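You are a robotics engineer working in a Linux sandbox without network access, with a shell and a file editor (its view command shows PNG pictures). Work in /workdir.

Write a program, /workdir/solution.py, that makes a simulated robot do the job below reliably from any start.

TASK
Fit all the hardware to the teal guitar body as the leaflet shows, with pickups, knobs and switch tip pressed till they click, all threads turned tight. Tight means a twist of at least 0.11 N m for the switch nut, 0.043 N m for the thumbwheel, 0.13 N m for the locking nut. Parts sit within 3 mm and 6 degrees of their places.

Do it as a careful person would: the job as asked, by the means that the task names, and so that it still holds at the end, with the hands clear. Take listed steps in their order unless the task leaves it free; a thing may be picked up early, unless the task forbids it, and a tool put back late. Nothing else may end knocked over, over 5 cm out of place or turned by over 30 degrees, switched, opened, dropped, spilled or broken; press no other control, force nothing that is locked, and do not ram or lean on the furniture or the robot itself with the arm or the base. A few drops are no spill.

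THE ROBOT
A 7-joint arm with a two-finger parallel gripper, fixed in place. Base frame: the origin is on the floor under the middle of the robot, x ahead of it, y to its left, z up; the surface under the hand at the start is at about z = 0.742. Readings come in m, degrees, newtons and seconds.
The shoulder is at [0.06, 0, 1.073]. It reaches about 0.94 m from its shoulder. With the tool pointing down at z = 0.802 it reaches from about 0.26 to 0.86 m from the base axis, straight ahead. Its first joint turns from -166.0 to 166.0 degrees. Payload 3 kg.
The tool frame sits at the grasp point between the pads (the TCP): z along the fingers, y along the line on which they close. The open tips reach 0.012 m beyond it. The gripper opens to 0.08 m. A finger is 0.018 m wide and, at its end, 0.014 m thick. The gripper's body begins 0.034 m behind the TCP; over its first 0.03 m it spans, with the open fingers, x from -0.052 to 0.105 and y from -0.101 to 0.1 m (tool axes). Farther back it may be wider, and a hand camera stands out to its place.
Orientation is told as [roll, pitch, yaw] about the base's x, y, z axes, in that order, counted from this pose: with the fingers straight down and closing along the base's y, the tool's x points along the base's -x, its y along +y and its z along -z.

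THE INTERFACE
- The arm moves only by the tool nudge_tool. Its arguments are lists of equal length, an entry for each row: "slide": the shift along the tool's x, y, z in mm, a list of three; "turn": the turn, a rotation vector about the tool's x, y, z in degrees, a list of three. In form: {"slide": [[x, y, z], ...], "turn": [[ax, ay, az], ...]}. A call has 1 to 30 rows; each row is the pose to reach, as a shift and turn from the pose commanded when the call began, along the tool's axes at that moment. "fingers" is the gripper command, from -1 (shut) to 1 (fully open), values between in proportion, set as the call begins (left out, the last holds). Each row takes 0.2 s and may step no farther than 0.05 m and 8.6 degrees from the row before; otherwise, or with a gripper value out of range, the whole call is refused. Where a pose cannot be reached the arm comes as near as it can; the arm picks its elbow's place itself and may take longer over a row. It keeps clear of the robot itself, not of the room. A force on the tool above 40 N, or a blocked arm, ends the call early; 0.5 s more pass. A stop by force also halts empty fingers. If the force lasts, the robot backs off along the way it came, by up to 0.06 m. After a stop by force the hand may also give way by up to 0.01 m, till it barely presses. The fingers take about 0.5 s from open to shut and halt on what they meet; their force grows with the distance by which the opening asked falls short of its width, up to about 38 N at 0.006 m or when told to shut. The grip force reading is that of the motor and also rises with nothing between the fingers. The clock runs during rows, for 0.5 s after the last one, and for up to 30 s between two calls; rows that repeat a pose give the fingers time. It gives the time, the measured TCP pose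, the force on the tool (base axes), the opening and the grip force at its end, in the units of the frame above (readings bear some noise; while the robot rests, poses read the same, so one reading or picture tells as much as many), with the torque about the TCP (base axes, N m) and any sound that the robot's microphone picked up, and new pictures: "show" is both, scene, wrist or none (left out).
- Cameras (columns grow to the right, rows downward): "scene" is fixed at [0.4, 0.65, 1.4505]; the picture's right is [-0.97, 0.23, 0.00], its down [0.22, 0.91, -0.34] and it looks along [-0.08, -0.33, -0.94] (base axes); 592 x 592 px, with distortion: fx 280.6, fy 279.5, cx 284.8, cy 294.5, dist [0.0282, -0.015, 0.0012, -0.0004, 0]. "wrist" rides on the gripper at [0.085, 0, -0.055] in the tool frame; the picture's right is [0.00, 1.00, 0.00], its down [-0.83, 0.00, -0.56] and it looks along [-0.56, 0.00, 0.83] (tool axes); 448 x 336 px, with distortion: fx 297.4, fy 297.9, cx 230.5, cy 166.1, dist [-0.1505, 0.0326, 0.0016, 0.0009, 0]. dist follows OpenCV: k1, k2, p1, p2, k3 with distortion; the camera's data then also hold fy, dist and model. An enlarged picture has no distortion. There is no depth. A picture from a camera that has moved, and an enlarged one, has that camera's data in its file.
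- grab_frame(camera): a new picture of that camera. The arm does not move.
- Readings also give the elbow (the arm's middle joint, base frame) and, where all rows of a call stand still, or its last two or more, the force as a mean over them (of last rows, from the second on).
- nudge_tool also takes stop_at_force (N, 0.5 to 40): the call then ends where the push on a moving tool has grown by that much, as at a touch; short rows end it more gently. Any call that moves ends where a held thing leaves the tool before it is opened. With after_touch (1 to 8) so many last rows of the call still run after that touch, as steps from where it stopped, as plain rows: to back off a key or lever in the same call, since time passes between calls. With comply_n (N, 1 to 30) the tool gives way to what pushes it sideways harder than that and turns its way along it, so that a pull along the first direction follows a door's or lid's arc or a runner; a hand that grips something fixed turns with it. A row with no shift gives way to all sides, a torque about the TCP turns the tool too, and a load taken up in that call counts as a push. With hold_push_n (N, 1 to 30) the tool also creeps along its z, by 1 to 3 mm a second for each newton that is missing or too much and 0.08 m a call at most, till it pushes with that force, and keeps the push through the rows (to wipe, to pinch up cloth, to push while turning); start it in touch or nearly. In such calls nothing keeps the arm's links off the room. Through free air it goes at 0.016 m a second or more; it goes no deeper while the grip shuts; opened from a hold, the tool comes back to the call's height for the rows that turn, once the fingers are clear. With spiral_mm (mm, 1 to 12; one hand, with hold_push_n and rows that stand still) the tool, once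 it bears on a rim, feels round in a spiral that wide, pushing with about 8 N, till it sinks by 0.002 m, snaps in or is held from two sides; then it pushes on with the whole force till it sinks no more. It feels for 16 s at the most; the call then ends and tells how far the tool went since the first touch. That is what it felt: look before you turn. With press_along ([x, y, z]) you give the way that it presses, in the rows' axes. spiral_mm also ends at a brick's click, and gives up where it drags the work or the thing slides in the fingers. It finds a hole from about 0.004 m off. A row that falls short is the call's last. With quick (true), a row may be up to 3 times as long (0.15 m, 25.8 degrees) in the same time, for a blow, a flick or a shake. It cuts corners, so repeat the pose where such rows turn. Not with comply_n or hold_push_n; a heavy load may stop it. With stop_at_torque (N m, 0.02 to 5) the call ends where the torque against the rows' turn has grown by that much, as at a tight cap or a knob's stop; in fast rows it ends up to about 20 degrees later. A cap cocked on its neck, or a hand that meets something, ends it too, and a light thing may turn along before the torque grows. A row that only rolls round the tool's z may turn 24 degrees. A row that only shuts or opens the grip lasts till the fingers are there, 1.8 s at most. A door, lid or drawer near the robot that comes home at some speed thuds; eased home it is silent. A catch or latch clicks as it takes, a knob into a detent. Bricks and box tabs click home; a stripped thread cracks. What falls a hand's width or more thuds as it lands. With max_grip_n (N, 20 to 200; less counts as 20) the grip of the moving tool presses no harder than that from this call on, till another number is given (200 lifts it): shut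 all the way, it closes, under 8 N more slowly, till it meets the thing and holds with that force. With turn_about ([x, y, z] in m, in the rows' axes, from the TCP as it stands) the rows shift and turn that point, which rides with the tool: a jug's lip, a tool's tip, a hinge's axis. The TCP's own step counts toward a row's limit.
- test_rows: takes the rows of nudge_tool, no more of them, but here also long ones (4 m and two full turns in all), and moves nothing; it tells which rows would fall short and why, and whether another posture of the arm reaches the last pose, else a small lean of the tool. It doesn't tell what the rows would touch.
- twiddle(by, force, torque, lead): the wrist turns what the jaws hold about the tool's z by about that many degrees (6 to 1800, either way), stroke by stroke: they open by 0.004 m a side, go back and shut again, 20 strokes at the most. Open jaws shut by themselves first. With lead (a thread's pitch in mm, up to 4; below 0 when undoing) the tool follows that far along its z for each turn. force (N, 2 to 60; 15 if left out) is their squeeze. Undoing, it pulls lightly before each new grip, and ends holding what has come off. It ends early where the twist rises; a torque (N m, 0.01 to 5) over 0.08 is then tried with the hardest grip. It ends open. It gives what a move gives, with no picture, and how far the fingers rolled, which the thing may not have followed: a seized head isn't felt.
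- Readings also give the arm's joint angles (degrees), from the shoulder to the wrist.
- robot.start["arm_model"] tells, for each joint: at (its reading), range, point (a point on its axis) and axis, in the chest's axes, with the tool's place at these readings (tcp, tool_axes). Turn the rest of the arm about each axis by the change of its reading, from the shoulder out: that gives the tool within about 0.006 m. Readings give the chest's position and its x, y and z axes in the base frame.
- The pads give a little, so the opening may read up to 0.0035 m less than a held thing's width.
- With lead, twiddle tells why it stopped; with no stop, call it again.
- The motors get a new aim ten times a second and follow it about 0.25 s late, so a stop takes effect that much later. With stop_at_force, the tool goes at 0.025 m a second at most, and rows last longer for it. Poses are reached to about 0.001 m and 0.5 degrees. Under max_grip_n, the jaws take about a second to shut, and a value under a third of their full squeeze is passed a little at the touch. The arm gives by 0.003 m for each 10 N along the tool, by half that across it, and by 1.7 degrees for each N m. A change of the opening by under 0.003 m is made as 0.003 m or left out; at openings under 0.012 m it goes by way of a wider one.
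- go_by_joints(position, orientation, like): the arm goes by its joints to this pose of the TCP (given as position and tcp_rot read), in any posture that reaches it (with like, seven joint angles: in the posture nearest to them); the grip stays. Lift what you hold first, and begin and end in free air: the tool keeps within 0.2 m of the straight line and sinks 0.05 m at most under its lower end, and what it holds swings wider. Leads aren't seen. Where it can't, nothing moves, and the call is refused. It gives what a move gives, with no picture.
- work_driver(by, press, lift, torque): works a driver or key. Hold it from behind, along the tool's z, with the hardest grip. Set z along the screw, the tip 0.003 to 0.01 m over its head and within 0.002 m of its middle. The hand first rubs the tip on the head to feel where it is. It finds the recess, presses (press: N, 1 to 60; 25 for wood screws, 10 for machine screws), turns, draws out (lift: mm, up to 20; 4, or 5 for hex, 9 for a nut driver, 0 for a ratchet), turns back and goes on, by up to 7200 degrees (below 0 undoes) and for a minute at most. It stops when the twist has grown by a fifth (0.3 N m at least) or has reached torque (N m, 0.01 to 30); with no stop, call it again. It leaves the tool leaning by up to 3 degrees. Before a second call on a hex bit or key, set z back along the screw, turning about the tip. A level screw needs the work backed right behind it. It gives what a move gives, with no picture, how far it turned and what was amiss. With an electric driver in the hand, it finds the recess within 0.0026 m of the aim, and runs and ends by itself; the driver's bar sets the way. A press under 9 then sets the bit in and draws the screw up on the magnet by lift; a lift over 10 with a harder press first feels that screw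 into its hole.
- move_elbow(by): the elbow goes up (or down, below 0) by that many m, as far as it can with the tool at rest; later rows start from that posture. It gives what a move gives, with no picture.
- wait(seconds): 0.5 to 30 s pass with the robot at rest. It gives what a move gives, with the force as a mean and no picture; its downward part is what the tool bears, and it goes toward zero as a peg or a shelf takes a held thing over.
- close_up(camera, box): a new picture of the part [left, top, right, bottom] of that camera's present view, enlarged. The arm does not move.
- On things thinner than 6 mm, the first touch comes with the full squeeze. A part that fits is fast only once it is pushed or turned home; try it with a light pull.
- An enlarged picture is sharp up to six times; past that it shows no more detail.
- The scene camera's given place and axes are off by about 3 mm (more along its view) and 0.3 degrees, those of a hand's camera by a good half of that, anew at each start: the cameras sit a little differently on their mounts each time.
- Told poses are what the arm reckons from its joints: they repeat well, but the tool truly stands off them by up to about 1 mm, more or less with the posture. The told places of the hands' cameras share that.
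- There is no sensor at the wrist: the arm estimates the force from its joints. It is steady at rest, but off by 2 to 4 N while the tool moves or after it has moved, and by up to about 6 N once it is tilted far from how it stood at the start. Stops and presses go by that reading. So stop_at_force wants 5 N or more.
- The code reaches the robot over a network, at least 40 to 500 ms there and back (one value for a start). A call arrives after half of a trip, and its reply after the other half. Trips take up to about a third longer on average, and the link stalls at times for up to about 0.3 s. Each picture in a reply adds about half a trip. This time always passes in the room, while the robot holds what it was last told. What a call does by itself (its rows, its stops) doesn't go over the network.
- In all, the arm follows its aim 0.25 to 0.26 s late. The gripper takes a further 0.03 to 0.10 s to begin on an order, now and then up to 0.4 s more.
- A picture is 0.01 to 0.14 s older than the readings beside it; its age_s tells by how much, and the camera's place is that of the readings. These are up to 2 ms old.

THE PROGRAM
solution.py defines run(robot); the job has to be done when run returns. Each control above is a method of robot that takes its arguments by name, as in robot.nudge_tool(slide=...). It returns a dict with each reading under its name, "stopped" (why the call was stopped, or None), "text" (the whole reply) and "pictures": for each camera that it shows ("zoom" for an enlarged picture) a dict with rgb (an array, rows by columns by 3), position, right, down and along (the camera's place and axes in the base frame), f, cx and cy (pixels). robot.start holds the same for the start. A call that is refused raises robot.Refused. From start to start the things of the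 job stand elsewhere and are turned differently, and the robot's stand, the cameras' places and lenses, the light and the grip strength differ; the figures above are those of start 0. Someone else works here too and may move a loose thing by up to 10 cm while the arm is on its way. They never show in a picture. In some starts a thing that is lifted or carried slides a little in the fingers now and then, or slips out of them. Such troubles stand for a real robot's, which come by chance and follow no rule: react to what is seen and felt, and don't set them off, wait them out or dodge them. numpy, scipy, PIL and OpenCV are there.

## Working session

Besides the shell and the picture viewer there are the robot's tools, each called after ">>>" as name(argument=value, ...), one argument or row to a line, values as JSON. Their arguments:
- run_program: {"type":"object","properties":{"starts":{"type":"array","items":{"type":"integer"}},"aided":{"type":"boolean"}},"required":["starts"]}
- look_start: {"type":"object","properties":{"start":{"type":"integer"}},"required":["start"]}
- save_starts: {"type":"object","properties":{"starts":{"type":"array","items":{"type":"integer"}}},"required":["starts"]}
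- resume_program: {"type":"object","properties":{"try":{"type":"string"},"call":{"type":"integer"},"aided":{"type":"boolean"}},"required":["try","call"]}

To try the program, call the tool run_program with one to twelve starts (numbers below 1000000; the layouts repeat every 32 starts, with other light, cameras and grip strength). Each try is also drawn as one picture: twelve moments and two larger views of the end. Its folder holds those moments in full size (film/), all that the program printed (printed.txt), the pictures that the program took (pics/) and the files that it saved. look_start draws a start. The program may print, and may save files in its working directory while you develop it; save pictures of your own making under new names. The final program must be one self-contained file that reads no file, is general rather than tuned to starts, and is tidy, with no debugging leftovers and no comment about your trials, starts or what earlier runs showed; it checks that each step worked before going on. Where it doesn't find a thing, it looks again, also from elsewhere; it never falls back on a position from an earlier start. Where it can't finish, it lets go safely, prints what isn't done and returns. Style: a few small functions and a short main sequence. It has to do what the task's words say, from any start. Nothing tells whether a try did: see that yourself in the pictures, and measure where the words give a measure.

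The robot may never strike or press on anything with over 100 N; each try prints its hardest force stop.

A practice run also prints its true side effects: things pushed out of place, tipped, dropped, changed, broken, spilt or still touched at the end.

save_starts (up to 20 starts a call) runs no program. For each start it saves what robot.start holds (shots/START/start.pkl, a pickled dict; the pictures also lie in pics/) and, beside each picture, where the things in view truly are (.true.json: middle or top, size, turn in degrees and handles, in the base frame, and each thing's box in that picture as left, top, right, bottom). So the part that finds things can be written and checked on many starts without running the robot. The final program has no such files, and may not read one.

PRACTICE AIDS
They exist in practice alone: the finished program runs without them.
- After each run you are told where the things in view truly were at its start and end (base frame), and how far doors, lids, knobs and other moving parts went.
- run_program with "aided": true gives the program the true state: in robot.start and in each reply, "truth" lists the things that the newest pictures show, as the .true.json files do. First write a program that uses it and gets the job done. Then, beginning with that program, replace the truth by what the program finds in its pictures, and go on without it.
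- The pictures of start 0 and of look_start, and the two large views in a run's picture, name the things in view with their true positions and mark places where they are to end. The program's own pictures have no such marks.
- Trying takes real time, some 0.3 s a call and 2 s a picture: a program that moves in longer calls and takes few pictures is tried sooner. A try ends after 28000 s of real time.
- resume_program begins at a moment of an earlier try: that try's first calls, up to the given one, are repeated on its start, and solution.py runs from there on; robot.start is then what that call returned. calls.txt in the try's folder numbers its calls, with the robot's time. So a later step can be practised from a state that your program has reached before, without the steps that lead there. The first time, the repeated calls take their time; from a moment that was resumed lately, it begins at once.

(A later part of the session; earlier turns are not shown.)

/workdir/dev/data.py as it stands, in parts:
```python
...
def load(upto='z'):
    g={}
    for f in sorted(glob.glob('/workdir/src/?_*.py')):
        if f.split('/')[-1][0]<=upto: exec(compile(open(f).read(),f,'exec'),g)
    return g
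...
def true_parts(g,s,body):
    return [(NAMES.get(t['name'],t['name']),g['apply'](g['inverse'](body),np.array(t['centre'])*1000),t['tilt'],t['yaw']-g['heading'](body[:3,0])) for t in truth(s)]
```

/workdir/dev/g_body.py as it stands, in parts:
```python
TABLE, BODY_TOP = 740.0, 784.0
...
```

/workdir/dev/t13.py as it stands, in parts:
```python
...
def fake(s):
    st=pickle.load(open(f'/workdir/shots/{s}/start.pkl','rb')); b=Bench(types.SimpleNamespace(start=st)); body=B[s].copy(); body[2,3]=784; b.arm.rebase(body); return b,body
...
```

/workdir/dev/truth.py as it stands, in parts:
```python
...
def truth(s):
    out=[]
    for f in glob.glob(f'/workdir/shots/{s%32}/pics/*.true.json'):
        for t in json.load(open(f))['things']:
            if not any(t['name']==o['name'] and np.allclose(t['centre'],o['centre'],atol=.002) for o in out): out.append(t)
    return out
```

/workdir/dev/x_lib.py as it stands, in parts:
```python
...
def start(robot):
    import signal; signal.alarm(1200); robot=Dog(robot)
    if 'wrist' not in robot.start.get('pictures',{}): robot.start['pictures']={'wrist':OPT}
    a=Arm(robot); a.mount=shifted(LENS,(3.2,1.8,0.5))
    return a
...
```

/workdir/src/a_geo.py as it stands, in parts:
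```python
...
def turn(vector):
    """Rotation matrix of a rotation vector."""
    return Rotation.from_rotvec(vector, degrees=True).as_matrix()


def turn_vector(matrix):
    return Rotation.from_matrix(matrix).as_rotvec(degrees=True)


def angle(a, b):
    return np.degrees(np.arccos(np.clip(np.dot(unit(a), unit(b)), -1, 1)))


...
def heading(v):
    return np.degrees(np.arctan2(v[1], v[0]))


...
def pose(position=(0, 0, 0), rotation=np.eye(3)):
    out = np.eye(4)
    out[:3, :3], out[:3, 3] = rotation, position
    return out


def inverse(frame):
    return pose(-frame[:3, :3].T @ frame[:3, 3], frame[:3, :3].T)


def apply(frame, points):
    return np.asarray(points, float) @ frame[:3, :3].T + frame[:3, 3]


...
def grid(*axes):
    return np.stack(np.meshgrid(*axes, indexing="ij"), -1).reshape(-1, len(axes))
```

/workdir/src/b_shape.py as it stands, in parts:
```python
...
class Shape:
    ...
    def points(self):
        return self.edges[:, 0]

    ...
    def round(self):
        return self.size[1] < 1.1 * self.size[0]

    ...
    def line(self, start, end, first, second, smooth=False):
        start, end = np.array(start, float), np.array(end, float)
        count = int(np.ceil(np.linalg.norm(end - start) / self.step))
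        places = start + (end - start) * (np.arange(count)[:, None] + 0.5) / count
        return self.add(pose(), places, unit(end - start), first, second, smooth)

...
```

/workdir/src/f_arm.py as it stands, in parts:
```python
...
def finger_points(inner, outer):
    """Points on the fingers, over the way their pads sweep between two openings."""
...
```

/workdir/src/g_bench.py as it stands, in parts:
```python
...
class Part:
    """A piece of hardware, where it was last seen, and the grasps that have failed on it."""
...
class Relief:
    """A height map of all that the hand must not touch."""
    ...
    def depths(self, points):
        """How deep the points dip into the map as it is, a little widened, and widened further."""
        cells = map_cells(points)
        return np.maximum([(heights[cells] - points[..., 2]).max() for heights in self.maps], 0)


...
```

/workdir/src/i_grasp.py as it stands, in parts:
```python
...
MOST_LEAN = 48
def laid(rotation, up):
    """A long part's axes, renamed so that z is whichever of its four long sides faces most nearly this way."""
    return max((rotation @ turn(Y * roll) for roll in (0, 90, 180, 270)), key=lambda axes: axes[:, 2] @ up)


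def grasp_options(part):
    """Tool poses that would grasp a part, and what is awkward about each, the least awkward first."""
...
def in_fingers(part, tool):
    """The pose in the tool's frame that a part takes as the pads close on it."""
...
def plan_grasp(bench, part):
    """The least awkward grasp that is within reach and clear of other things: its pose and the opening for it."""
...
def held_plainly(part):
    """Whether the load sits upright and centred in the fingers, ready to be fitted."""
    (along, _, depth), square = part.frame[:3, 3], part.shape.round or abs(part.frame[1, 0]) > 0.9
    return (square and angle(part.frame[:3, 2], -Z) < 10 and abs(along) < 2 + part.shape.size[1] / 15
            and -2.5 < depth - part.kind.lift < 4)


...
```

```bash
cd /workdir; cat src/h_look.py src/i_grasp.py
```

```text
# ---------------------------------------------------------------- finding the body, the seats and the parts

def teal_patch(picture):
    """How well, and at what pose in the base frame, the body's outline covers teal in a plain picture."""
    axis = np.arange(-1000, 1000, 5.0)
    rays = grid(axis, axis, [BODY_TOP - 6]).reshape(len(axis), -1, 3) - np.array(picture["position"]) * 1000
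    rays = rays @ np.c_[picture["right"], picture["down"]] / np.maximum(rays @ picture["along"], 1)[..., None]
    bend = np.polyval([picture["dist"][1], picture["dist"][0], 1], np.minimum((rays ** 2).sum(-1, keepdims=True), 2.2))
    pixels = np.clip((picture["cx"], picture["cy"]) + picture["f"] * rays * bend, -9, 9999)
    inside = ((pixels > 0) & (pixels < picture["rgb"].shape[1::-1])).all(-1)
    hue, saturation, value = cv2.split(cv2.cvtColor(lookup(picture["rgb"], pixels), cv2.COLOR_RGB2HSV))
    teal = (inside & (hue > 50) & (hue < 93) & (saturation > 45) & (value > 50)).T.astype(np.float32)
    fits = []
    for yaw in range(0, 360, 3):
        corners = np.int32((OUTLINE @ turn(Z * yaw)[:2, :2].T / 5 + 50) * 16)
        body = cv2.fillPoly(np.zeros((101, 101), np.float32), [corners], 1, shift=4)
        rim = cv2.dilate(body, np.ones((9, 9))) - body
        _, score, _, spot = cv2.minMaxLoc(cv2.filter2D(teal, -1, body / body.sum() - 0.7 * rim / rim.sum()))
        fits.append((score, pose((*axis[list(spot)], BODY_TOP), turn(Z * yaw))))
    return best(fits)


def sight_body(arm):
    """The body's rough pose from the scene camera, or else from the hand camera as the arm looks about."""
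    start, fits = arm.tool, [teal_patch(arm.robot.start["pictures"]["scene"])]
    for sweep in (-25, 25, -50, 50):
        if best(fits)[0] > 0.45:
            break
        arm.move(pose(rotation=turn(Z * sweep)) @ start)
        fits += [teal_patch(arm.robot.grab_frame(camera=camera)["pictures"][camera]) for camera in ("scene", "wrist")]
    return best(fits)[1]


def calibrate(bench):
    """Find how the hand camera sits on its mount from a sight of the finger pads against the body."""
    arm, fits = bench.arm, []
    for yaw in (180, 90, 20):
        travel(bench, pose((50, 0, 85), upright(yaw) @ turn(Y * 44)), rest=2, opening=80)
        shape = pads(arm.width)
        views = [arm.shoot_hand(Y * side * (arm.width / 2 + 7) + grid(*[(-14, 14)] * 3)) for side in (-1, 1)]
        seen = slide(shape, pose(), views, (7, 7, 7), 1.0)
        fits.append(refine(shape, seen, views, (1, 0.8) + FINE, (3, 3, 3, 0.02, 0.02, 0.02), pose()))
        if fits[-1][0] > 0.55:
            break
    arm.mount = inverse(best(fits)[1]) @ LENS


def find_body(bench):
    """Make the body's frame the working one, fixed by the two pickup cavities."""
    arm, outlines = bench.arm, Shape(2.0)
    for seat in CAVITIES:
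        outlines.add(pose(seat.spot), *seat.shape.edges[::2].transpose(1, 0, 2))
    arm.rebase(sight_body(arm))
    calibrate(bench)
    for span in (60, 90, 120):
        views = sum(photograph(bench, [outlines.box(pose(), (span - 10, span - 10, 0))], 240 + span, 22, 2), [])
        guesses = [slide(outlines, pose(rotation=turn(Z * yaw)), views, (span, span, 0), 3.0) for yaw in range(-6, 7, 3)]
        support, body = best(refine(outlines, guess, views, (3, 2) + COARSE, (20, 20, 1, 0.02, 0.02, 9)) for guess in guesses)
        if support > 0.45:
            top = apply(body, grid(np.linspace(-110, 60, 18), (-55, 55), [0]))
            bench.cast = np.mean([view.colour(top) for view in views], axis=0) - TEAL
            return arm.rebase(pose(body[:3, 3], turn(Z * heading(body[:3, 0]))))
    raise Trouble("the guitar body was not found")


def measure_seat(bench, seat):
    """Where a post, stud, shaft or cavity stands, measured from close by while it is still bare."""
    nominal = pose(seat.spot)
    for count in (2, 3, 4):
        if seat in bench.seats:
            break
        views = close_views(bench, seat.shape, nominal, 7, count)
        guess = slide(seat.shape, nominal, views, (3.5, 3.5, 1.5), 0.7)
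        support, frame = refine(seat.shape, guess, views, FINE, (3, 3, 1, 0.1, 0.1, 0.1 if seat.shape.round else 1))
        if support > 0.3:
            bench.seats[seat] = frame
    if seat not in bench.seats:
        raise Trouble("its place on the body was not found")
    return bench.seats[seat]


def measure_place(bench, step):
    """The pose on the body's top over which a step's part belongs."""
    frames = [measure_seat(bench, seat) for seat in step.seats]
    along = frames[0][:3, 3] - frames[1][:3, 3] if len(frames) == 2 else frames[0][:3, 1]
    return pose(np.mean(frames, axis=0)[:3, 3], turn(Z * (heading(along) - 90)))


def missing(bench):
    """How many parts of each kind are still to be fitted."""
    return collections.Counter(step.name for step in STEPS) - collections.Counter(part.name for part in bench.fitted)


def survey(bench, centre):
    """Photograph a patch of the bench and bring the parts and obstacles known in it up to date."""
    half = 160
    quarters = [grid((-15 * i, half * i), (-15 * j, half * j), (TABLE, TABLE + 25)) + (*centre, 0)
                for i in (-1, 1) for j in (-1, 1)]
    groups = photograph(bench, quarters, 385, 24, 4)
    on_body = (np.abs(centre) < (300, 280)).all()
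    volumes = [Volume(groups, centre, half, floor) for floor in (TABLE, -1.0)[:1 + on_body]]
    found = [Part(name, frame, score) for name, count in missing(bench).items() for volume in volumes
             for score, frame in volume.find(KINDS[name], bench.cast, count + 2) if score > 0.15]
    found = [part for part in found if abs(bench.heights[map_cells(part.frame[:3, 3])] + 10 - part.frame[2, 3]) < 32]
    found += [part for part in bench.loose if np.abs(part.frame[:2, 3] - centre).max() > half - 60]
    bench.loose = []
    for part in sorted(found, key=lambda part: -part.score):
        alike = sum(other.name == part.name for other in bench.loose)
        if alike < 5 and not any(part.overlaps(other) for other in bench.loose + bench.fitted):
            bench.loose.append(part)
    ridges = volumes[0].ridges()
    ridges = ridges[np.abs(ridges[:, :2] - centre).max(1) < half - 25]
    bench.clutter = np.r_[bench.clutter[np.abs(bench.clutter[:, :2] - centre).max(1) >= half - 25], ridges]


def inspect(bench, part):
    """Measure a part from close by; tells whether it is there."""
    shape, give = part.shape, (3, 3, 3, 10, 10, 10)
    views = close_views(bench, shape, part.frame, 12, 2 if part.tilt < 15 and part.score > 0.4 else 3)
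    if len(views) < 2:
        return False
    guesses = [refine(shape, slide(shape, part.frame, views, (4, 4, 3), 1.0), views, COARSE[2:], give)]
    if guesses[0][0] < 0.6:
        floor = max(apply(part.frame, shape.points)[:, 2].min() - 9, TABLE)
        volume = Volume([[view] for view in views], part.frame[:2, 3], shape.size[1] / 2 + 25, floor)
        guesses += volume.find(part.kind, bench.cast, 2)
    support, frame = best(refine(shape, guess, views, FINE, give) for _, guess in guesses)
    part.score = support * likeness(part.kind, [frame], views, bench.cast)[0] ** 0.3
    if part.score < 0.22:
        return False
    part.frame = right_way_up(part.kind, frame, views) if part.kind.bore else frame
    if shape.round and not part.kind.bore and part.tilt > 90:
        part.frame = frame @ pose(rotation=DOWN)
    return True


def locate(bench, name):
    """A loose part of this name, measured from close by; the search widens until one is found."""
    patches, refuted = list(PATCHES[:4] * bool(bench.fitted) + PATCHES[4:]), []
    for _ in range(30):
        parts = [part for part in bench.loose if part.name == name
                 and sum(apart(part.frame, frame) < 15 for frame in refuted) < 2]
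        part = max(parts, key=lambda part: part.score + (apart(part.frame, pose(REST)) < 40), default=None)
        if bench.leads.get(name) and not (part and part.score > 0.4):
            survey(bench, bench.leads[name].pop())
        elif part:
            promising = part.score > 0.4
            if inspect(bench, part):
                return part
            refuted += [part.frame] * (1 if promising else 2)
            bench.loose.remove(part)
            if promising:
                bench.lose(part, part.frame[:3, 3])
        elif patches:
            survey(bench, patches.pop(0))
        else:
            break
    raise Trouble("it was not found")


# ---------------------------------------------------------------- picking up and setting down

MOST_LEAN = 48


def laid(rotation, up):
    """A long part's axes, renamed so that z is whichever of its four long sides faces most nearly this way."""
    return max((rotation @ turn(Y * roll) for roll in (0, 90, 180, 270)), key=lambda axes: axes[:, 2] @ up)


def grasp_options(part):
    """Tool poses that would grasp a part, and what is awkward about each, the least awkward first."""
    if part.shape.round:
        axes = turn(Z * heading(part.frame[:3, 2])) @ turn(Y * part.tilt)
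        spins, slides = [(spin, 0) for spin in range(0, 360, 15)], (0, -3, 3)
    else:
        axes = laid(part.frame[:3, :3], Z)
        spins = [(spin + skew, abs(skew) + spin % 180 / 5) for spin in range(0, 360, 90) for skew in (0, -15, 15, -30, 30)]
        slides = np.array([0, -0.15, 0.15, -0.3, 0.3]) * part.shape.size[1]
    spin, pitch, roll = grid(range(len(spins)), range(-180, 180, 9), (0, -11, 11, -22, 22, -33, 33)).T
    spin, skew = np.array(spins)[spin].T
    rotations = axes @ Rotation.from_euler("ZYX", np.c_[spin, 180 + pitch, roll], degrees=True).as_matrix()
    lean = np.degrees(np.arccos(np.clip(-rotations[:, 2, 2], -1, 1)))
    left_over = np.maximum(np.abs(pitch) - MOST_LEAN, 0)
    topples = left_over > np.degrees(np.arctan2(part.shape.size[0], part.shape.size[2])) - 12
    awkward = 0.25 * lean + 1.5 * np.abs(roll) + skew + 25 * (pitch != 0) + 0.5 * left_over + 30 * topples
    options = []
    for k in np.nonzero(lean < 46)[0]:
        depth = min(part.kind.lift, 9) if pitch[k] and part.shape.round else part.kind.lift
        for along in slides:
            for extra in (0, -1.5, 1.2):
                cost = awkward[k] + 2 * abs(extra) + 0.5 * abs(along) + 25 * (along != 0 and pitch[k] == 0)
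                options.append((cost, k, (along, 0, depth + extra)))
    for cost, k, offset in sorted(options):
        yield cost, pose(part.frame[:3, 3] - rotations[k] @ offset, rotations[k])


def in_fingers(part, tool):
    """The pose in the tool's frame that a part takes as the pads close on it."""
    held = inverse(tool) @ part.frame
    if part.shape.round:
        align = swing(held[:3, 2], held[:3, 2] * (1, 0, 1))
    else:
        across = held[:3, np.abs(held[1, :3]).argmax()]
        align = swing(across, Y * np.sign(across[1]))
    return pose(held[:3, 3] * (1, 0, 1), turn(align) @ held[:3, :3])


def up_in_hand(part):
    """The load's direction that is to point up when it is set down, in the tool's frame."""
    return part.frame[:3, 2] if part.shape.round else laid(part.frame[:3, :3], -Z)[:, 2]


def plan_grasp(bench, part):
    """The least awkward grasp that is within reach and clear of other things: its pose and the opening for it."""
    arm, relief, plans = bench.arm, Relief(bench, part), [(np.inf, None, None)]
    cloud = apply(part.frame, part.shape.points[::3])
    for cost, tool in grasp_options(part):
        if cost > plans[-1][0]:
            break
        if not arm.reaches(tool):
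            continue
        local = apply(inverse(tool), cloud)
        between = local[(np.abs(local[:, 0]) < 10) & (local[:, 2] < 14), 1]
        if len(between) < 3 or np.ptp(between) > 72 or local[:, 2].min() < -28:
            continue
        tool, width = tool @ pose(Y * (between.min() + between.max()) / 2), np.ptp(between)
        hand = apply(tool, np.r_[PALM, finger_points(width - 2, width + 7)])
        cost += relief.depths(np.r_[hand, hand[::3] - tool[:3, 2] * 25]) @ (12, 3, 0.4)
        cost += 0.3 * max(arm.overreach(tool) + 20, 0) + 0.005 * abs(arm.posture(tool)[6] - 90)
        cost += 20 * sum(near(tool, failed, 8, 25) for failed in part.failed)
        if part.shape.round and part.tilt > 50:
            lean = swing(Z, -part.frame[:3, 2] @ tool[:3, :3])
            down = turn(unit(lean) * min(np.linalg.norm(lean), MOST_LEAN)) @ Z
            cost += 4 * max((finger_points(0, 0) @ down).max() - (local @ down).max(), 0)
        if cost < plans[-1][0]:
            plans.append((cost, tool, width + 7))
    if plans[-1][0] > 400:
        raise Trouble("it lies where the hand cannot take it")
    return plans[-1][1:]


def holding(bench):
    """Whether the fingers still hold the load; if they don't, it is noted as lost here."""
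    arm, part = bench.arm, bench.load
    if part and arm.width < 0.6 * np.ptp(apply(part.frame, part.shape.points)[:, 1]):
        bench.lose(part, arm.tool[:3, 3])
        bench.load = None
    return bench.load is not None


def release(bench):
    arm, part = bench.arm, bench.load
    part.frame, part.failed, bench.load = arm.tool @ part.frame, [], None
    arm.grip(arm.width + 8)


def pick(bench, part):
    """Grasp a part and lift it; tells whether it came."""
    arm = bench.arm
    bench.clutter = bench.clutter[~part.covers(bench.clutter, 4)]
    tool, opening = plan_grasp(bench, part)
    part.failed.append(tool)
    if not travel(bench, tool @ pose(-Z * 35), opening=opening):
        return False
    if arm.move(tool @ pose(-Z * 12), pace=10, stop_at_force=9):
        arm.move(tool, pace=3, stop_at_force=8)
    if apart(arm.tool, tool) < 2.5:
        held = in_fingers(part, arm.tool)
        arm.grip(0)
        if -4 < arm.width - np.ptp(apply(held, part.shape.points)[:, 1]) < 2:
            bench.loose.remove(part)
            part.frame, bench.load = held, part
            arm.rise(35)
            return holding(bench)
        arm.grip(opening)
    arm.move(tool @ pose(-Z * 35), pace=12)
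    return False


def measure_load(bench):
    """Look how the load sits between the fingers."""
    part, fits = bench.load, []
    view = bench.arm.shoot_hand(part.shape.box(part.frame, 6))
    for pitch in (0, -12, 12, -25, 25):
        guess = pose(part.frame[:3, 3], turn(Y * pitch) @ part.frame[:3, :3])
        guess = slide(part.shape, guess, [view], (4.5, 0, 4.5), 0.6)
        support, frame = refine(part.shape, guess, [view], FINE, (2, 0.3, 2, 2, 8, 2), part.frame)
        fits.append((support - 0.01 * apart(frame, part.frame) - 0.002 * angle(frame[:3, 2], part.frame[:3, 2]), frame))
    part.frame = best(fits + [(0.2, part.frame)])[1]


def held_plainly(part):
    """Whether the load sits upright and centred in the fingers, ready to be fitted."""
    (along, _, depth), square = part.frame[:3, 3], part.shape.round or abs(part.frame[1, 0]) > 0.9
    return (square and angle(part.frame[:3, 2], -Z) < 10 and abs(along) < 2 + part.shape.size[1] / 15
            and -2.5 < depth - part.kind.lift < 4)


def resting_pose(bench):
    """The tool pose that stands the load on the free place, as upright as the hand can lean."""
    part, outward = bench.load, heading(REST - bench.arm.shoulder)
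    rotations = [upright(180)] + [turn(Z * outward) @ turn(-Y * lean) @ upright(yaw)
                                  for lean in range(0, MOST_LEAN + 1, 3) for yaw in (0, 180)]
    rotation = min(rotations, key=lambda rotation: max(angle(rotation @ up_in_hand(part), Z), 3))
    lowest = (np.r_[apply(part.frame, part.shape.points), finger_points(0, 0)] @ rotation[2]).min()
    return pose(REST - rotation @ part.frame[:3, 3] * (1, 1, 0) - Z * lowest, rotation)


def set_down(bench):
    """Put the load down on the free place of the body's top."""
    arm, part = bench.arm, bench.load
    travel(bench, shifted(resting_pose(bench), Z * 30))
    if not holding(bench):
        return
    measure_load(bench)
    goal = resting_pose(bench)
    arm.move(shifted(goal, Z * 7), pace=8)
    arm.move(shifted(goal, -Z * 8), pace=1.5, stop_at_force=6)
    release(bench)
    arm.rise(40)
    if part.tilt < 45:
        part.frame = pose(REST + Z * part.shape.size[2] / 2, turn(swing(part.frame[:3, 2], Z)) @ part.frame[:3, :3])
    bench.loose.append(part)


def topple(bench, part):
    """Tip a long part that lies on its side over its lower edge, with a finger at each of its ends."""
    arm, (_, core, radius, low, high) = bench.arm, part.shape.blocks[0]
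    behind = unit(np.cross(part.frame[:3, 1], Z))
    behind *= np.copysign(1, behind @ part.frame[:3, 2])
    corners = apply(part.frame, grid((-core[0] - radius, core[0] + radius), [0], (low, high)))
    edge = corners[(corners @ (behind + Z)).argmin()]
    lever, axis = behind * np.ptp(corners @ behind) + Z * 0.72 * np.ptp(corners[:, 2]), np.cross(behind, Z)
    rotation = upright(heading(behind) % 180)
    arc = [pose(edge + turn(axis * tip) @ lever + behind * 8.5 + Z * 10.5, rotation) for tip in range(0, 61, 12)]
    travel(bench, shifted(arc[0], behind * 3 + Z * 30), opening=min(part.shape.size[1] - 22, 80))
    if arm.move(shifted(arc[0], behind * 3), pace=4, stop_at_force=8):
        arm.move(*arc, pace=4, stop_at_force=15)
        part.frame = pose(edge, turn(axis * 90)) @ shifted(part.frame, -edge)
    arm.rise(35)


def fetch(bench, name):
    """Get a part into a plain grasp, by way of the free place if it lies badly."""
    for _ in range(10):
        part = locate(bench, name)
        if not part.shape.round and part.tilt > 55 and apart(part.frame, pose(REST)) < 40:
            topple(bench, part)
        elif pick(bench, part):
            if held_plainly(part):
                return part
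            set_down(bench)
    raise Trouble("it could not be picked up")
```

```bash
cd /workdir; cat src/j_fit.py; cat dev/t13.py; cat dev/x_dog.py
```

```text
# ---------------------------------------------------------------- fitting

TWIST = 0.19  # N m, more than any of the threads needs
TURNS = 6  # from a thread's start to its end
FEELERS = [np.zeros(3)] + [turn(Z * 137 * k) @ X * (0.7 + 0.15 * k) for k in range(7)]


def over(part, place, height):
    """The tool pose that holds the load upright at this height over its place."""
    rotation = turn(swing(upright(90) @ part.frame[:3, 2], Z)) @ upright(90)
    if not part.shape.round:
        askew = wrapped(2 * (heading(place[:3, 1]) - heading(rotation @ part.frame[:3, 1]))) / 2
        rotation = turn(Z * askew) @ rotation
    return pose(place[:3, 3] + Z * height - rotation @ part.frame[:3, 3], rotation)


def lower(bench, step, place):
    """Bring the load down onto its seat, feeling round if it lands on the rim; tells whether it went on."""
    arm, part = bench.arm, bench.load
    travel(bench, over(part, place, step.over + 14))
    for feeler in FEELERS:
        if not holding(bench):
            return False
        measure_load(bench)
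        if not held_plainly(part):
            return False
        aim = shifted(place, feeler)
        arm.move(over(part, aim, step.over + 7), pace=8)
        arm.move(over(part, aim, step.over + 2.5), pace=4)
        for force in (7, 14):
            arm.move(over(part, aim, step.touch - (1 if step.action == "lay" else 6)), pace=2, stop_at_force=force)
            height = (arm.tool @ part.frame)[2, 3] - place[2, 3]
            if height < step.touch + 1.8:
                return holding(bench)
            if height > step.over - 2:
                break
        arm.move(over(part, aim, step.over + 10), pace=6)
    return False


def press(arm, clicks):
    """Press down until there is one more click than counted; tells whether it came."""
    for force in (20, 30):
        if arm.clicks == clicks:
            arm.move(shifted(arm.tool, -Z * 22), pace=1.5, stop_at_force=force)
    return arm.clicks > clicks


def push(bench, part):
    """Press a part home with the shut fingertips; tells whether it clicked."""
    top = part.frame[:3, 3] + Z * part.shape.size[2] / 2
    travel(bench, pose(top + Z * 45, upright(90)), opening=0)
    bench.arm.move(pose(top + Z * 18, upright(90)), pace=8)
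    return press(bench.arm, bench.arm.clicks)


def screw(arm, step, place, height):
    """Run a threaded part down in long strokes, then tighten it; tells whether the twist was reached."""
    kind, pitch = KINDS[step.name], (step.touch - step.home) / TURNS
    width = kind.shape.size[0]

    def centre(height, yaw):
        arm.move(pose(place[:3, 3] + Z * (height + kind.lift), upright(yaw)), pace=8, opening=width + 9)

    centre(height, 90)
    for _ in range(int((height - step.home) / pitch * 360 / 285)):
        arm.roll(-185 - arm.wrist, 0, width + 9)
        arm.rows([pose(place[:3, 3] + Z * (height + kind.lift), upright(arm.posture(arm.tool)[6]))])
        arm.roll(285, pitch * 285 / 360, width - 4)
        height -= pitch * 285 / 360
    arm.roll(-45 - arm.wrist, 0, width + 9)
    for _ in range(4):
        centre(step.home + 0.7, 135)
        arm.note(arm.robot.twiddle(by=480, force=15, torque=TWIST, lead=pitch))
        if "torque asked" in arm.stopped:
            return True
    return False


def finish(bench, step, place, part, fast):
    """Fasten a part that sits on its seat, unless it is fast already, and look whether it is home."""
    height = step.touch
    for _ in range(3):
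        if not fast:
            fast = screw(bench.arm, step, place, height) if step.action == "screw" else push(bench, part)
        bench.arm.rise(40)
        part.frame, part.score = shifted(place, Z * (step.home if fast else height)), 1
        if not inspect(bench, part):
            if fast and step.action != "lay":
                return True
            bench.lose(part, place[:3, 3])
            return False
        x, y, height = part.frame[:3, 3] - place[:3, 3]
        if fast and np.hypot(x, y) < 2.5 and height < step.home + 2 and part.tilt < 6:
            return True
        if step.action == "lay" or np.hypot(x, y) > 2.5 or part.tilt > 15:
            bench.loose.append(part)
            return False
        fast = False
    raise Trouble("it would not go home")


def assemble(bench, step):
    """Do one step of the leaflet."""
    arm, place = bench.arm, measure_place(bench, step)
    for _ in range(6):
        part, clicks = fetch(bench, step.name), arm.clicks
        if lower(bench, step, place):
            fast = press(arm, clicks) if step.action == "press" else step.action == "lay"
            release(bench)
            if finish(bench, step, place, part, fast):
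                return bench.fitted.append(part)
        elif holding(bench):
            set_down(bench)
    raise Trouble("it would not go onto its place")


def withdraw(bench):
    """Put down what is held and take the hand clear."""
    if holding(bench):
        set_down(bench)
    travel(bench, pose((0, -120, 200), upright(90)))


def run(robot):
    bench = Bench(robot)
    try:
        find_body(bench)
    except Trouble as trouble:
        return print(f"Nothing is fitted: {trouble}.")
    try:
        for centre in PATCHES[:4]:
            survey(bench, centre)
        for step in STEPS:
            assemble(bench, step)
        print("All the hardware is fitted.")
    except (Trouble, robot.Refused) as trouble:
        left = [step.name for step in STEPS[len(bench.fitted):]]
        print(f"Stopped at the {left[0]}: {trouble}. Not fitted: {', '.join(left)}.")
    withdraw(bench)
# planner on the true layouts
import time,types
from data import *
g=load(); globals().update(g)
B=pickle.load(open('/workdir/dev/bodies.pkl','rb'))
def fake(s):
    st=pickle.load(open(f'/workdir/shots/{s}/start.pkl','rb')); b=Bench(types.SimpleNamespace(start=st)); body=B[s].copy(); body[2,3]=784; b.arm.rebase(body); return b,body
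if __name__=='__main__':
  for s in map(int,sys.argv[1:]):
    b,body=fake(s)
    for n,p,tilt,yaw in true_parts(g,s,body):
        if n in KINDS: b.loose.append(Part(n,pose(p,turn(Z*yaw)@turn(Y*tilt if KINDS[n].shape.round or tilt>20 else X*0)),1))
    out=[]
    for part in b.loose:
        t=time.time()
        try: tool,op=plan_grasp(b,part)
        except Trouble: out.append(f'{part.name} FAIL'); continue
        t=time.time()-t; G=inverse(tool)@part.frame; hand=apply(tool,np.r_[PALM,finger_points(op-9,op)]); d=Relief(b,part).depths(hand)
        h=Part(part.name,in_fingers(part,tool),1); nv=len(viewpoints(b,part.frame[:3,3],150+part.shape.size[1]/4,33,2))
        vp=viewpoints(b,part.frame[:3,3],150+part.shape.size[1]/4,33,2); sep=angle(*[apply(v,LENS[:3,3])-part.frame[:3,3] for v in vp]) if len(vp)==2 else 0
        mis=np.linalg.norm(turn_vector(h.frame[:3,:3].T@G[:3,:3]))
        if (not held_plainly(h) and part.name!='switch tip') or d[1]>0 or t>1.5 or sep<35 or mis>1: out.append(f'{part.name}({part.tilt:.0f}) lean {angle(tool[:3,2],-Z):.0f} hand {angle(G[:3,2],-Z):.0f} mis {mis:.0f} {G[:3,3].round()} w{op:.0f} d{d.round(1)} sep{sep:.0f} {t:.1f}s')
    sv=[[round(angle(apply(v,LENS[:3,3])-(*c,-31),apply(w,LENS[:3,3])-(*c,-31))) for v,w in zip(V,V[1:])] for c in PATCHES[:4] for V in [viewpoints(b,np.array((*c,-31.)),385,24,4)]]
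    print(s,sv,*out,sep='\n    ')


import pickle, time, os, signal
np.set_printoptions(precision=2, suppress=True, linewidth=200)
class Dog:
    def __init__(s,r,limit,calls):
        s.r,s.n,s.t,s.limit,s.calls,s.start,s.Refused=r,0,time.time(),limit,calls,r.start,r.Refused; signal.alarm(limit+300)
    def __getattr__(s,k):
        s.n+=1
        if s.n>s.calls or time.time()-s.t>s.limit: raise SystemExit('watchdog')
        return getattr(s.r,k)
def pack(v): return dict(png=cv2.imencode('.png',v.rgb)[1],f=v.f,c=v.centre,frame=v.frame,tool=v.blockers[0][1] if v.blockers else None)
NSHOT=[0]
def show(name, sh, T, v):
    I=v.rgb[...,::-1].copy()
    for p in v.project(apply(T,visible(sh,T,v)[::2,0]))[0]: cv2.circle(I,(int(p[0]*8+.5),int(p[1]*8+.5)),7,(0,0,255),-1,cv2.LINE_AA,3)
    NSHOT[0]+=1; cv2.imwrite(f'o{NSHOT[0]:03d}_{name}.jpg',I[::-1,::-1])
```

View /workdir/start0/pics/000_scene.png

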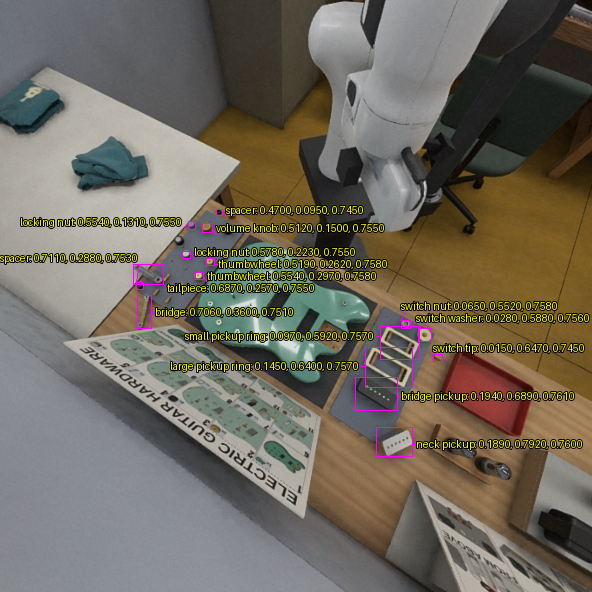

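```bash
cd /workdir; ls v | head -50; ls runs | tail -30; cat dev/data.py dev/truth.py dev/t12.py dev/om.py dev/mont.py; ls shots | wc -l; ls shots/3 shots/3/pics
```

```text
a.png
b.png
body.png
c.png
leaf.png
leafz.png
left.png
m0.png
m12.png
m4.png
m8.png
right.png
008_start2
008_start3
008_start4
008_start5
009_start0
009_start32
010_start0
010_start32
010_start64
010_start96
011_start0
012_start0
013_start0
014_start0
014_start128
014_start32
014_start64
014_start96
015_start1
015_start12
015_start14
015_start2
015_start21
015_start25
015_start27
015_start28
015_start30
015_start32
015_start5
015_start7
import pickle,sys,cv2,glob,numpy as np
sys.path.insert(0,'/workdir/dev')
from truth import truth
from mont import mont
np.set_printoptions(precision=2,suppress=True,linewidth=200)
def load(upto='z'):
    g={}
    for f in sorted(glob.glob('/workdir/src/?_*.py')):
        if f.split('/')[-1][0]<=upto: exec(compile(open(f).read(),f,'exec'),g)
    return g
def old_survey(g,s,run='015'):
    D=pickle.load(open(f'/workdir/runs/{run}_start{s}/data.pkl','rb')); body=D['body']; body[2,3]=784; back=g['inverse'](body); grid=g['grid']
    def un(p):
        tool=back@p['tool']; scr=[g['apply'](tool,grid((-10,10),np.array([39,70])*sd,(13,-37))) for sd in (-1,1)]
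        scr+=[np.r_[grid(np.linspace(x0,x1,9),[164,322],[-44]),grid(np.linspace(x0,x1,9),[322],[243]),grid(np.linspace(x0,x1,9),[243],[100])] for x0,x1 in ((-213,213),(-720,-437))]
        return g['View'](dict(rgb=cv2.imdecode(p['png'],1),f=p['f'],cx=p['c'][0],cy=p['c'][1]),back@p['frame'],scr)
    return body,[[[un(p) for p in gr] for gr in G] for c,G in D['patches']]
NAMES={'small pickup ring':'small ring','large pickup ring':'large ring','switch washer':'washer'}
def true_parts(g,s,body):
    return [(NAMES.get(t['name'],t['name']),g['apply'](g['inverse'](body),np.array(t['centre'])*1000),t['tilt'],t['yaw']-g['heading'](body[:3,0])) for t in truth(s)]
import json,glob,pickle,numpy as np
def truth(s):
    out=[]
    for f in glob.glob(f'/workdir/shots/{s%32}/pics/*.true.json'):
        for t in json.load(open(f))['things']:
            if not any(t['name']==o['name'] and np.allclose(t['centre'],o['centre'],atol=.002) for o in out): out.append(t)
    return out
import time
from data import *
g=load('e'); globals().update(g)
def overlap(a,fa,b,fb): return min(a.distance(apply(inverse(fa),apply(fb,b.points*.7))).min(), b.distance(apply(inverse(fb),apply(fa,a.points*.7))).min())<-1
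for s in map(int,sys.argv[1:]):
    body,P=old_survey(g,s); T=true_parts(g,s,body); fits=[]; t=time.process_time(); tv=0
    for c,G in zip(PATCHES,P):
        t1=time.process_time(); V=Volume(G,c,160,TABLE); tv+=time.process_time()-t1
        for n,k in KINDS.items(): fits+=[(sc,n,f) for sc,f in V.find(k,np.zeros(3),3)]
    acc=[]
    for sc,n,f in sorted(fits,key=lambda x:-x[0]):
        if sc>.15 and not any(apart(f,f2)<110 and overlap(KINDS[n].shape,f,KINDS[n2].shape,f2) for _,n2,f2 in acc): acc.append((sc,n,f))
    print('start',s,f'{time.process_time()-t:.0f}s {tv:.0f}s')
    for n in KINDS:
        out=[]
        for sc,n2,f in [a for a in acc if a[1]==n][:4]:
            tag=''.join(f'*{np.linalg.norm(p-f[:3,3]):.0f},{angle(f[:3,2],Z):.0f}/{tl}' if m==n else '!'+m for m,p,tl,y in T if np.linalg.norm((p-f[:3,3])[:2])<9)
            out.append(f'{sc:.2f}{tag or f[:2,3].round()}')
        miss=[p.round() for m,p,tl,y in T if m==n and not any(a[1]==n and np.linalg.norm((p-a[2][:3,3])[:2])<9 for a in acc)]
        print(' ',n[:8],*out,'MISS' if miss else '',*miss,end=';')
    print()
import sys,glob,cv2; sys.path.insert(0,'/workdir/dev'); from mont import mont
r=sorted(glob.glob(f'/workdir/runs/{sys.argv[1]}*'))[-1]
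fs=sorted(glob.glob(r+'/o*.png')+glob.glob(r+'/o*.jpg'))
if len(sys.argv)>2: fs=eval('fs['+sys.argv[2]+']') if ':' in sys.argv[2] else [f for f in fs if any(k in f.split('/')[-1] for k in sys.argv[2].split(','))]
ims=[cv2.putText(cv2.imread(f),f.split('/')[-1][1:-4],(4,16),0,.6,(0,255,255),2) for f in fs[:24]]
mont(ims,4 if len(ims)<=12 else 6,'/workdir/v/a.png',scale=.8 if len(ims)<=12 else .65)
import cv2,pickle,numpy as np
def im(run,n):
    p=pickle.load(open(f'runs/{run}/{n}.pkl','rb'))['pictures']
    return list(p.values())[-1]['rgb'][...,::-1]
def mont(ims,cols,out,flip=False,scale=1):
    h=max(i.shape[0] for i in ims); w=max(i.shape[1] for i in ims)
    rows=(len(ims)+cols-1)//cols
    M=np.zeros((rows*h,cols*w,3),np.uint8)
    for k,i in enumerate(ims):
        if flip: i=i[::-1,::-1]
        if i.ndim==2: i=np.dstack([i]*3)
        M[k//cols*h:k//cols*h+i.shape[0],k%cols*w:k%cols*w+i.shape[1]]=i
    if scale!=1: M=cv2.resize(M,None,fx=scale,fy=scale,interpolation=cv2.INTER_AREA if scale<1 else cv2.INTER_CUBIC)
    cv2.imwrite(out,M)
32
shots/3:
pics
start.pkl

shots/3/pics:
000_scene.json
000_scene.png
000_scene.true.json
000_wrist.json
000_wrist.png
000_wrist.true.json
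```

```bash
cd /workdir/dev; cat > t14.py <<'E'
from t13 import *
for s in (3,27):
    b,body=fake(s)
    print(s,'shoulder',b.arm.shoulder.round(), set(t['name'] for t in truth(s))-set(KINDS))
    st=pickle.load(open(f'/workdir/shots/{s}/start.pkl','rb')); P=st['pictures']['scene']
    # rectified top view at table height
    xs=np.arange(-700,700,1.5); ys=np.arange(500,-350,-1.5)
    G=np.stack(np.meshgrid(xs,ys),-1); G=np.dstack([G,np.full(G.shape[:2],TABLE)])
    W=apply(body,G)-np.array(P['position'])*1000
    r=W@np.c_[P['right'],P['down']]/np.maximum(W@P['along'],1)[...,None]
    q=(r**2).sum(-1,keepdims=True); px=(P['cx'],P['cy'])+P['f']*r*(1+P['dist'][0]*q+P['dist'][1]*q*q)
    I=cv2.remap(P['rgb'][...,::-1].copy(),px.astype(np.float32),None,cv2.INTER_CUBIC)
    for y in (164,322): cv2.line(I,(0,int((500-y)/1.5)),(2000,int((500-y)/1.5)),(0,0,255),1)
    for x in (-213,213): cv2.line(I,(int((x+700)/1.5),0),(int((x+700)/1.5),999),(0,0,255),1)
    print('cam',apply(inverse(body),np.array(P['position'])*1000).round())
    cv2.imwrite(f'/workdir/v/{"a" if s==3 else "b"}.png',I)
E
python3 t14.py
```

```text
3 shoulder [ 102. -526.  289.] {'small pickup ring', 'large pickup ring'}
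cam [ 802. -746.  667.]
27 shoulder [  51. -526.  289.] {'small pickup ring', 'large pickup ring', 'switch washer'}
cam [-168.  174.  666.]
```

View /workdir/v/a.png

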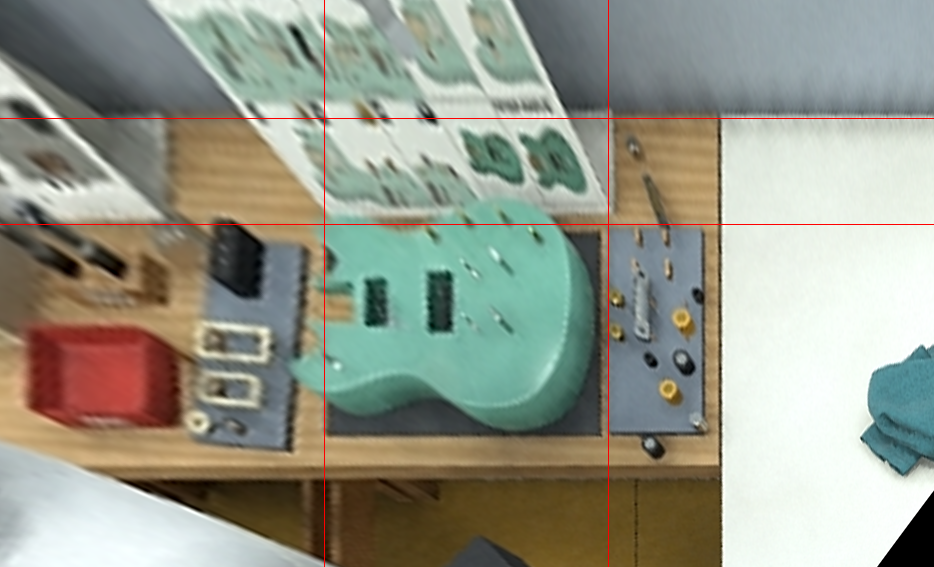

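```bash
cd /workdir; python3 - <<'E'
import re
p='src/i_grasp.py'; s=open(p).read()
a=s.index('def grasp_options'); b=s.index('def in_fingers')
s=s[:a]+'''def grasp_options(part):
    """Tool poses that would grasp a part, and what is awkward about each, the least awkward first."""
    size = part.shape.size
    if part.shape.round:
        axes = turn(Z * heading(part.frame[:3, 2])) @ turn(Y * part.tilt)
        spins, slides = [(spin, 0) for spin in range(0, 360, 10)], (0, -3, 3)
    else:
        axes, slides = laid(part.frame[:3, :3], Z), np.array([0, -0.15, 0.15, -0.3, 0.3]) * size[1]
        spins = [(spin + skew, abs(skew) + spin % 180 / 2)
                 for spin in range(0, 360, 90 if size[1] < 70 else 180) for skew in (0, -12, 12, -24, 24)]
    spin, pitch, roll = grid(range(len(spins)), range(-180, 180, 8), (0, -9, 9, -18, 18, -27, 27)).T
    spin, skew = np.array(spins)[spin].T
    pitch = (pitch + 4) * (np.abs(pitch + 4) < 180)
    rotations = axes @ Rotation.from_euler("ZYX", np.c_[spin, 180 + pitch, roll], degrees=True).as_matrix()
    lean = np.degrees(np.arccos(np.clip(-rotations[:, 2, 2], -1, 1)))
    left_over = np.maximum(np.abs(pitch) - MOST_LEAN, 0)
    topples = left_over > np.degrees(np.arctan2(size[0], size[2])) - 12
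    awkward = 0.25 * lean + 1.5 * np.abs(roll) + skew + 0.5 * left_over + 30 * topples
    options = []
    for k in np.nonzero(lean < 50)[0]:
        depth = min(part.kind.lift, 9) if pitch[k] and part.shape.round else part.kind.lift
        for along in slides:
            for extra in (0, -1.5, 1.2):
                cost = awkward[k] + 2 * abs(extra) + 0.5 * abs(along) + 25 * bool(along or pitch[k])
                options.append((cost, k, (along, 0, depth + extra)))
    for cost, k, offset in sorted(options):
        yield cost, pose(part.frame[:3, 3] - rotations[k] @ offset, rotations[k])


'''+s[b:]
s=s.replace('''    spin, pitch, roll = grid(range(len(spins)), range(-180, 180, 8), (0, -9, 9, -18, 18, -27, 27)).T
    spin, skew = np.array(spins)[spin].T
    pitch = (pitch + 4) * (np.abs(pitch + 4) < 180)
''','''    spin, pitch, roll = grid(range(len(spins)), range(-176, 180, 8), (0, -9, 9, -18, 18, -27, 27)).T
    spin, skew = np.array(spins)[spin].T
''')
s=s.replace('''        between = local[(np.abs(local[:, 0]) < 10) & (local[:, 2] < 14), 1]
        if len(between) < 3 or np.ptp(between) > 72 or local[:, 2].min() < -28:
            continue
        tool, width = tool @ pose(Y * (between.min() + between.max()) / 2), np.ptp(between)
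''','''        between = local[np.abs(local[:, 0]) < 10, 1]
        if np.ptp(between) > 73 or local[:, 2].min() < -28:
            continue
        tool, width = tool @ pose(Y * (between.min() + between.max()) / 2), np.ptp(between)
''')
s=s.replace("part.shape.points[::3])\n    for cost","part.shape.points[::2])\n    for cost")
open(p,'w').write(s)
p='dev/t13.py'; s=open(p).read()
s=s[:s.index("if __name__")]+'''def layout(s):
    b,body=fake(s)
    for n,p,tilt,yaw in true_parts(g,s,body):
        if n in KINDS: b.loose.append(Part(n,pose(p,turn(Z*yaw)@turn(Y*tilt if KINDS[n].shape.round or tilt>20 else X*0)),1))
    order=[st.name for st in STEPS]; b.loose.sort(key=lambda p:order.index(p.name)); return b
if __name__=='__main__':
  for s in map(int,sys.argv[1:]):
    b=layout(s); out=[]
    for part in list(b.loose):
        t=time.time()
        try: tool,op=plan_grasp(b,part)
        except Trouble: out.append(f'{part.name} FAIL'); continue
        t=time.time()-t; G=inverse(tool)@part.frame; hand=apply(tool,np.r_[PALM,finger_points(op-9,op)]); d=Relief(b,part).depths(hand)
        h=Part(part.name,in_fingers(part,tool),1); b.loose.remove(part)
        mis=np.linalg.norm(turn_vector(h.frame[:3,:3].T@G[:3,:3]))
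        if (not held_plainly(h) and part.tilt<15) or d[1]>0.5 or t>3 or mis>1: out.append(f'{part.name}({part.tilt:.0f}) L{angle(tool[:3,2],-Z):.0f} H{angle(G[:3,2],-Z):.0f} m{mis:.0f} x{G[0,3]:.0f} w{op:.0f} d{d.round()[:2]} {t:.0f}s')
    print(s,*out,sep='; ')
'''
open(p,'w').write(s)
E
cd dev; (timeout 550 python3 t13.py $(seq 0 15) > /tmp/p1.txt 2>&1 &  timeout 550 python3 t13.py $(seq 16 31) > /tmp/p2.txt 2>&1; wait); cat /tmp/p1.txt /tmp/p2.txt
```

```text
Traceback (most recent call last):
  File "/workdir/dev/t13.py", line 18, in <module>
    try: tool,op=plan_grasp(b,part)
                 ~~~~~~~~~~^^^^^^^^
  File "/workdir/src/i_grasp.py", line 68, in plan_grasp
    if np.ptp(between) > 73 or local[:, 2].min() < -28:
       ~~~~~~^^^^^^^^^
ValueError: zero-size array to reduction operation maximum which has no identity
Traceback (most recent call last):
  File "/workdir/dev/t13.py", line 18, in <module>
    try: tool,op=plan_grasp(b,part)
                 ~~~~~~~~~~^^^^^^^^
  File "/workdir/src/i_grasp.py", line 68, in plan_grasp
    if np.ptp(between) > 73 or local[:, 2].min() < -28:
       ~~~~~~^^^^^^^^^
ValueError: zero-size array to reduction operation maximum which has no identity
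```

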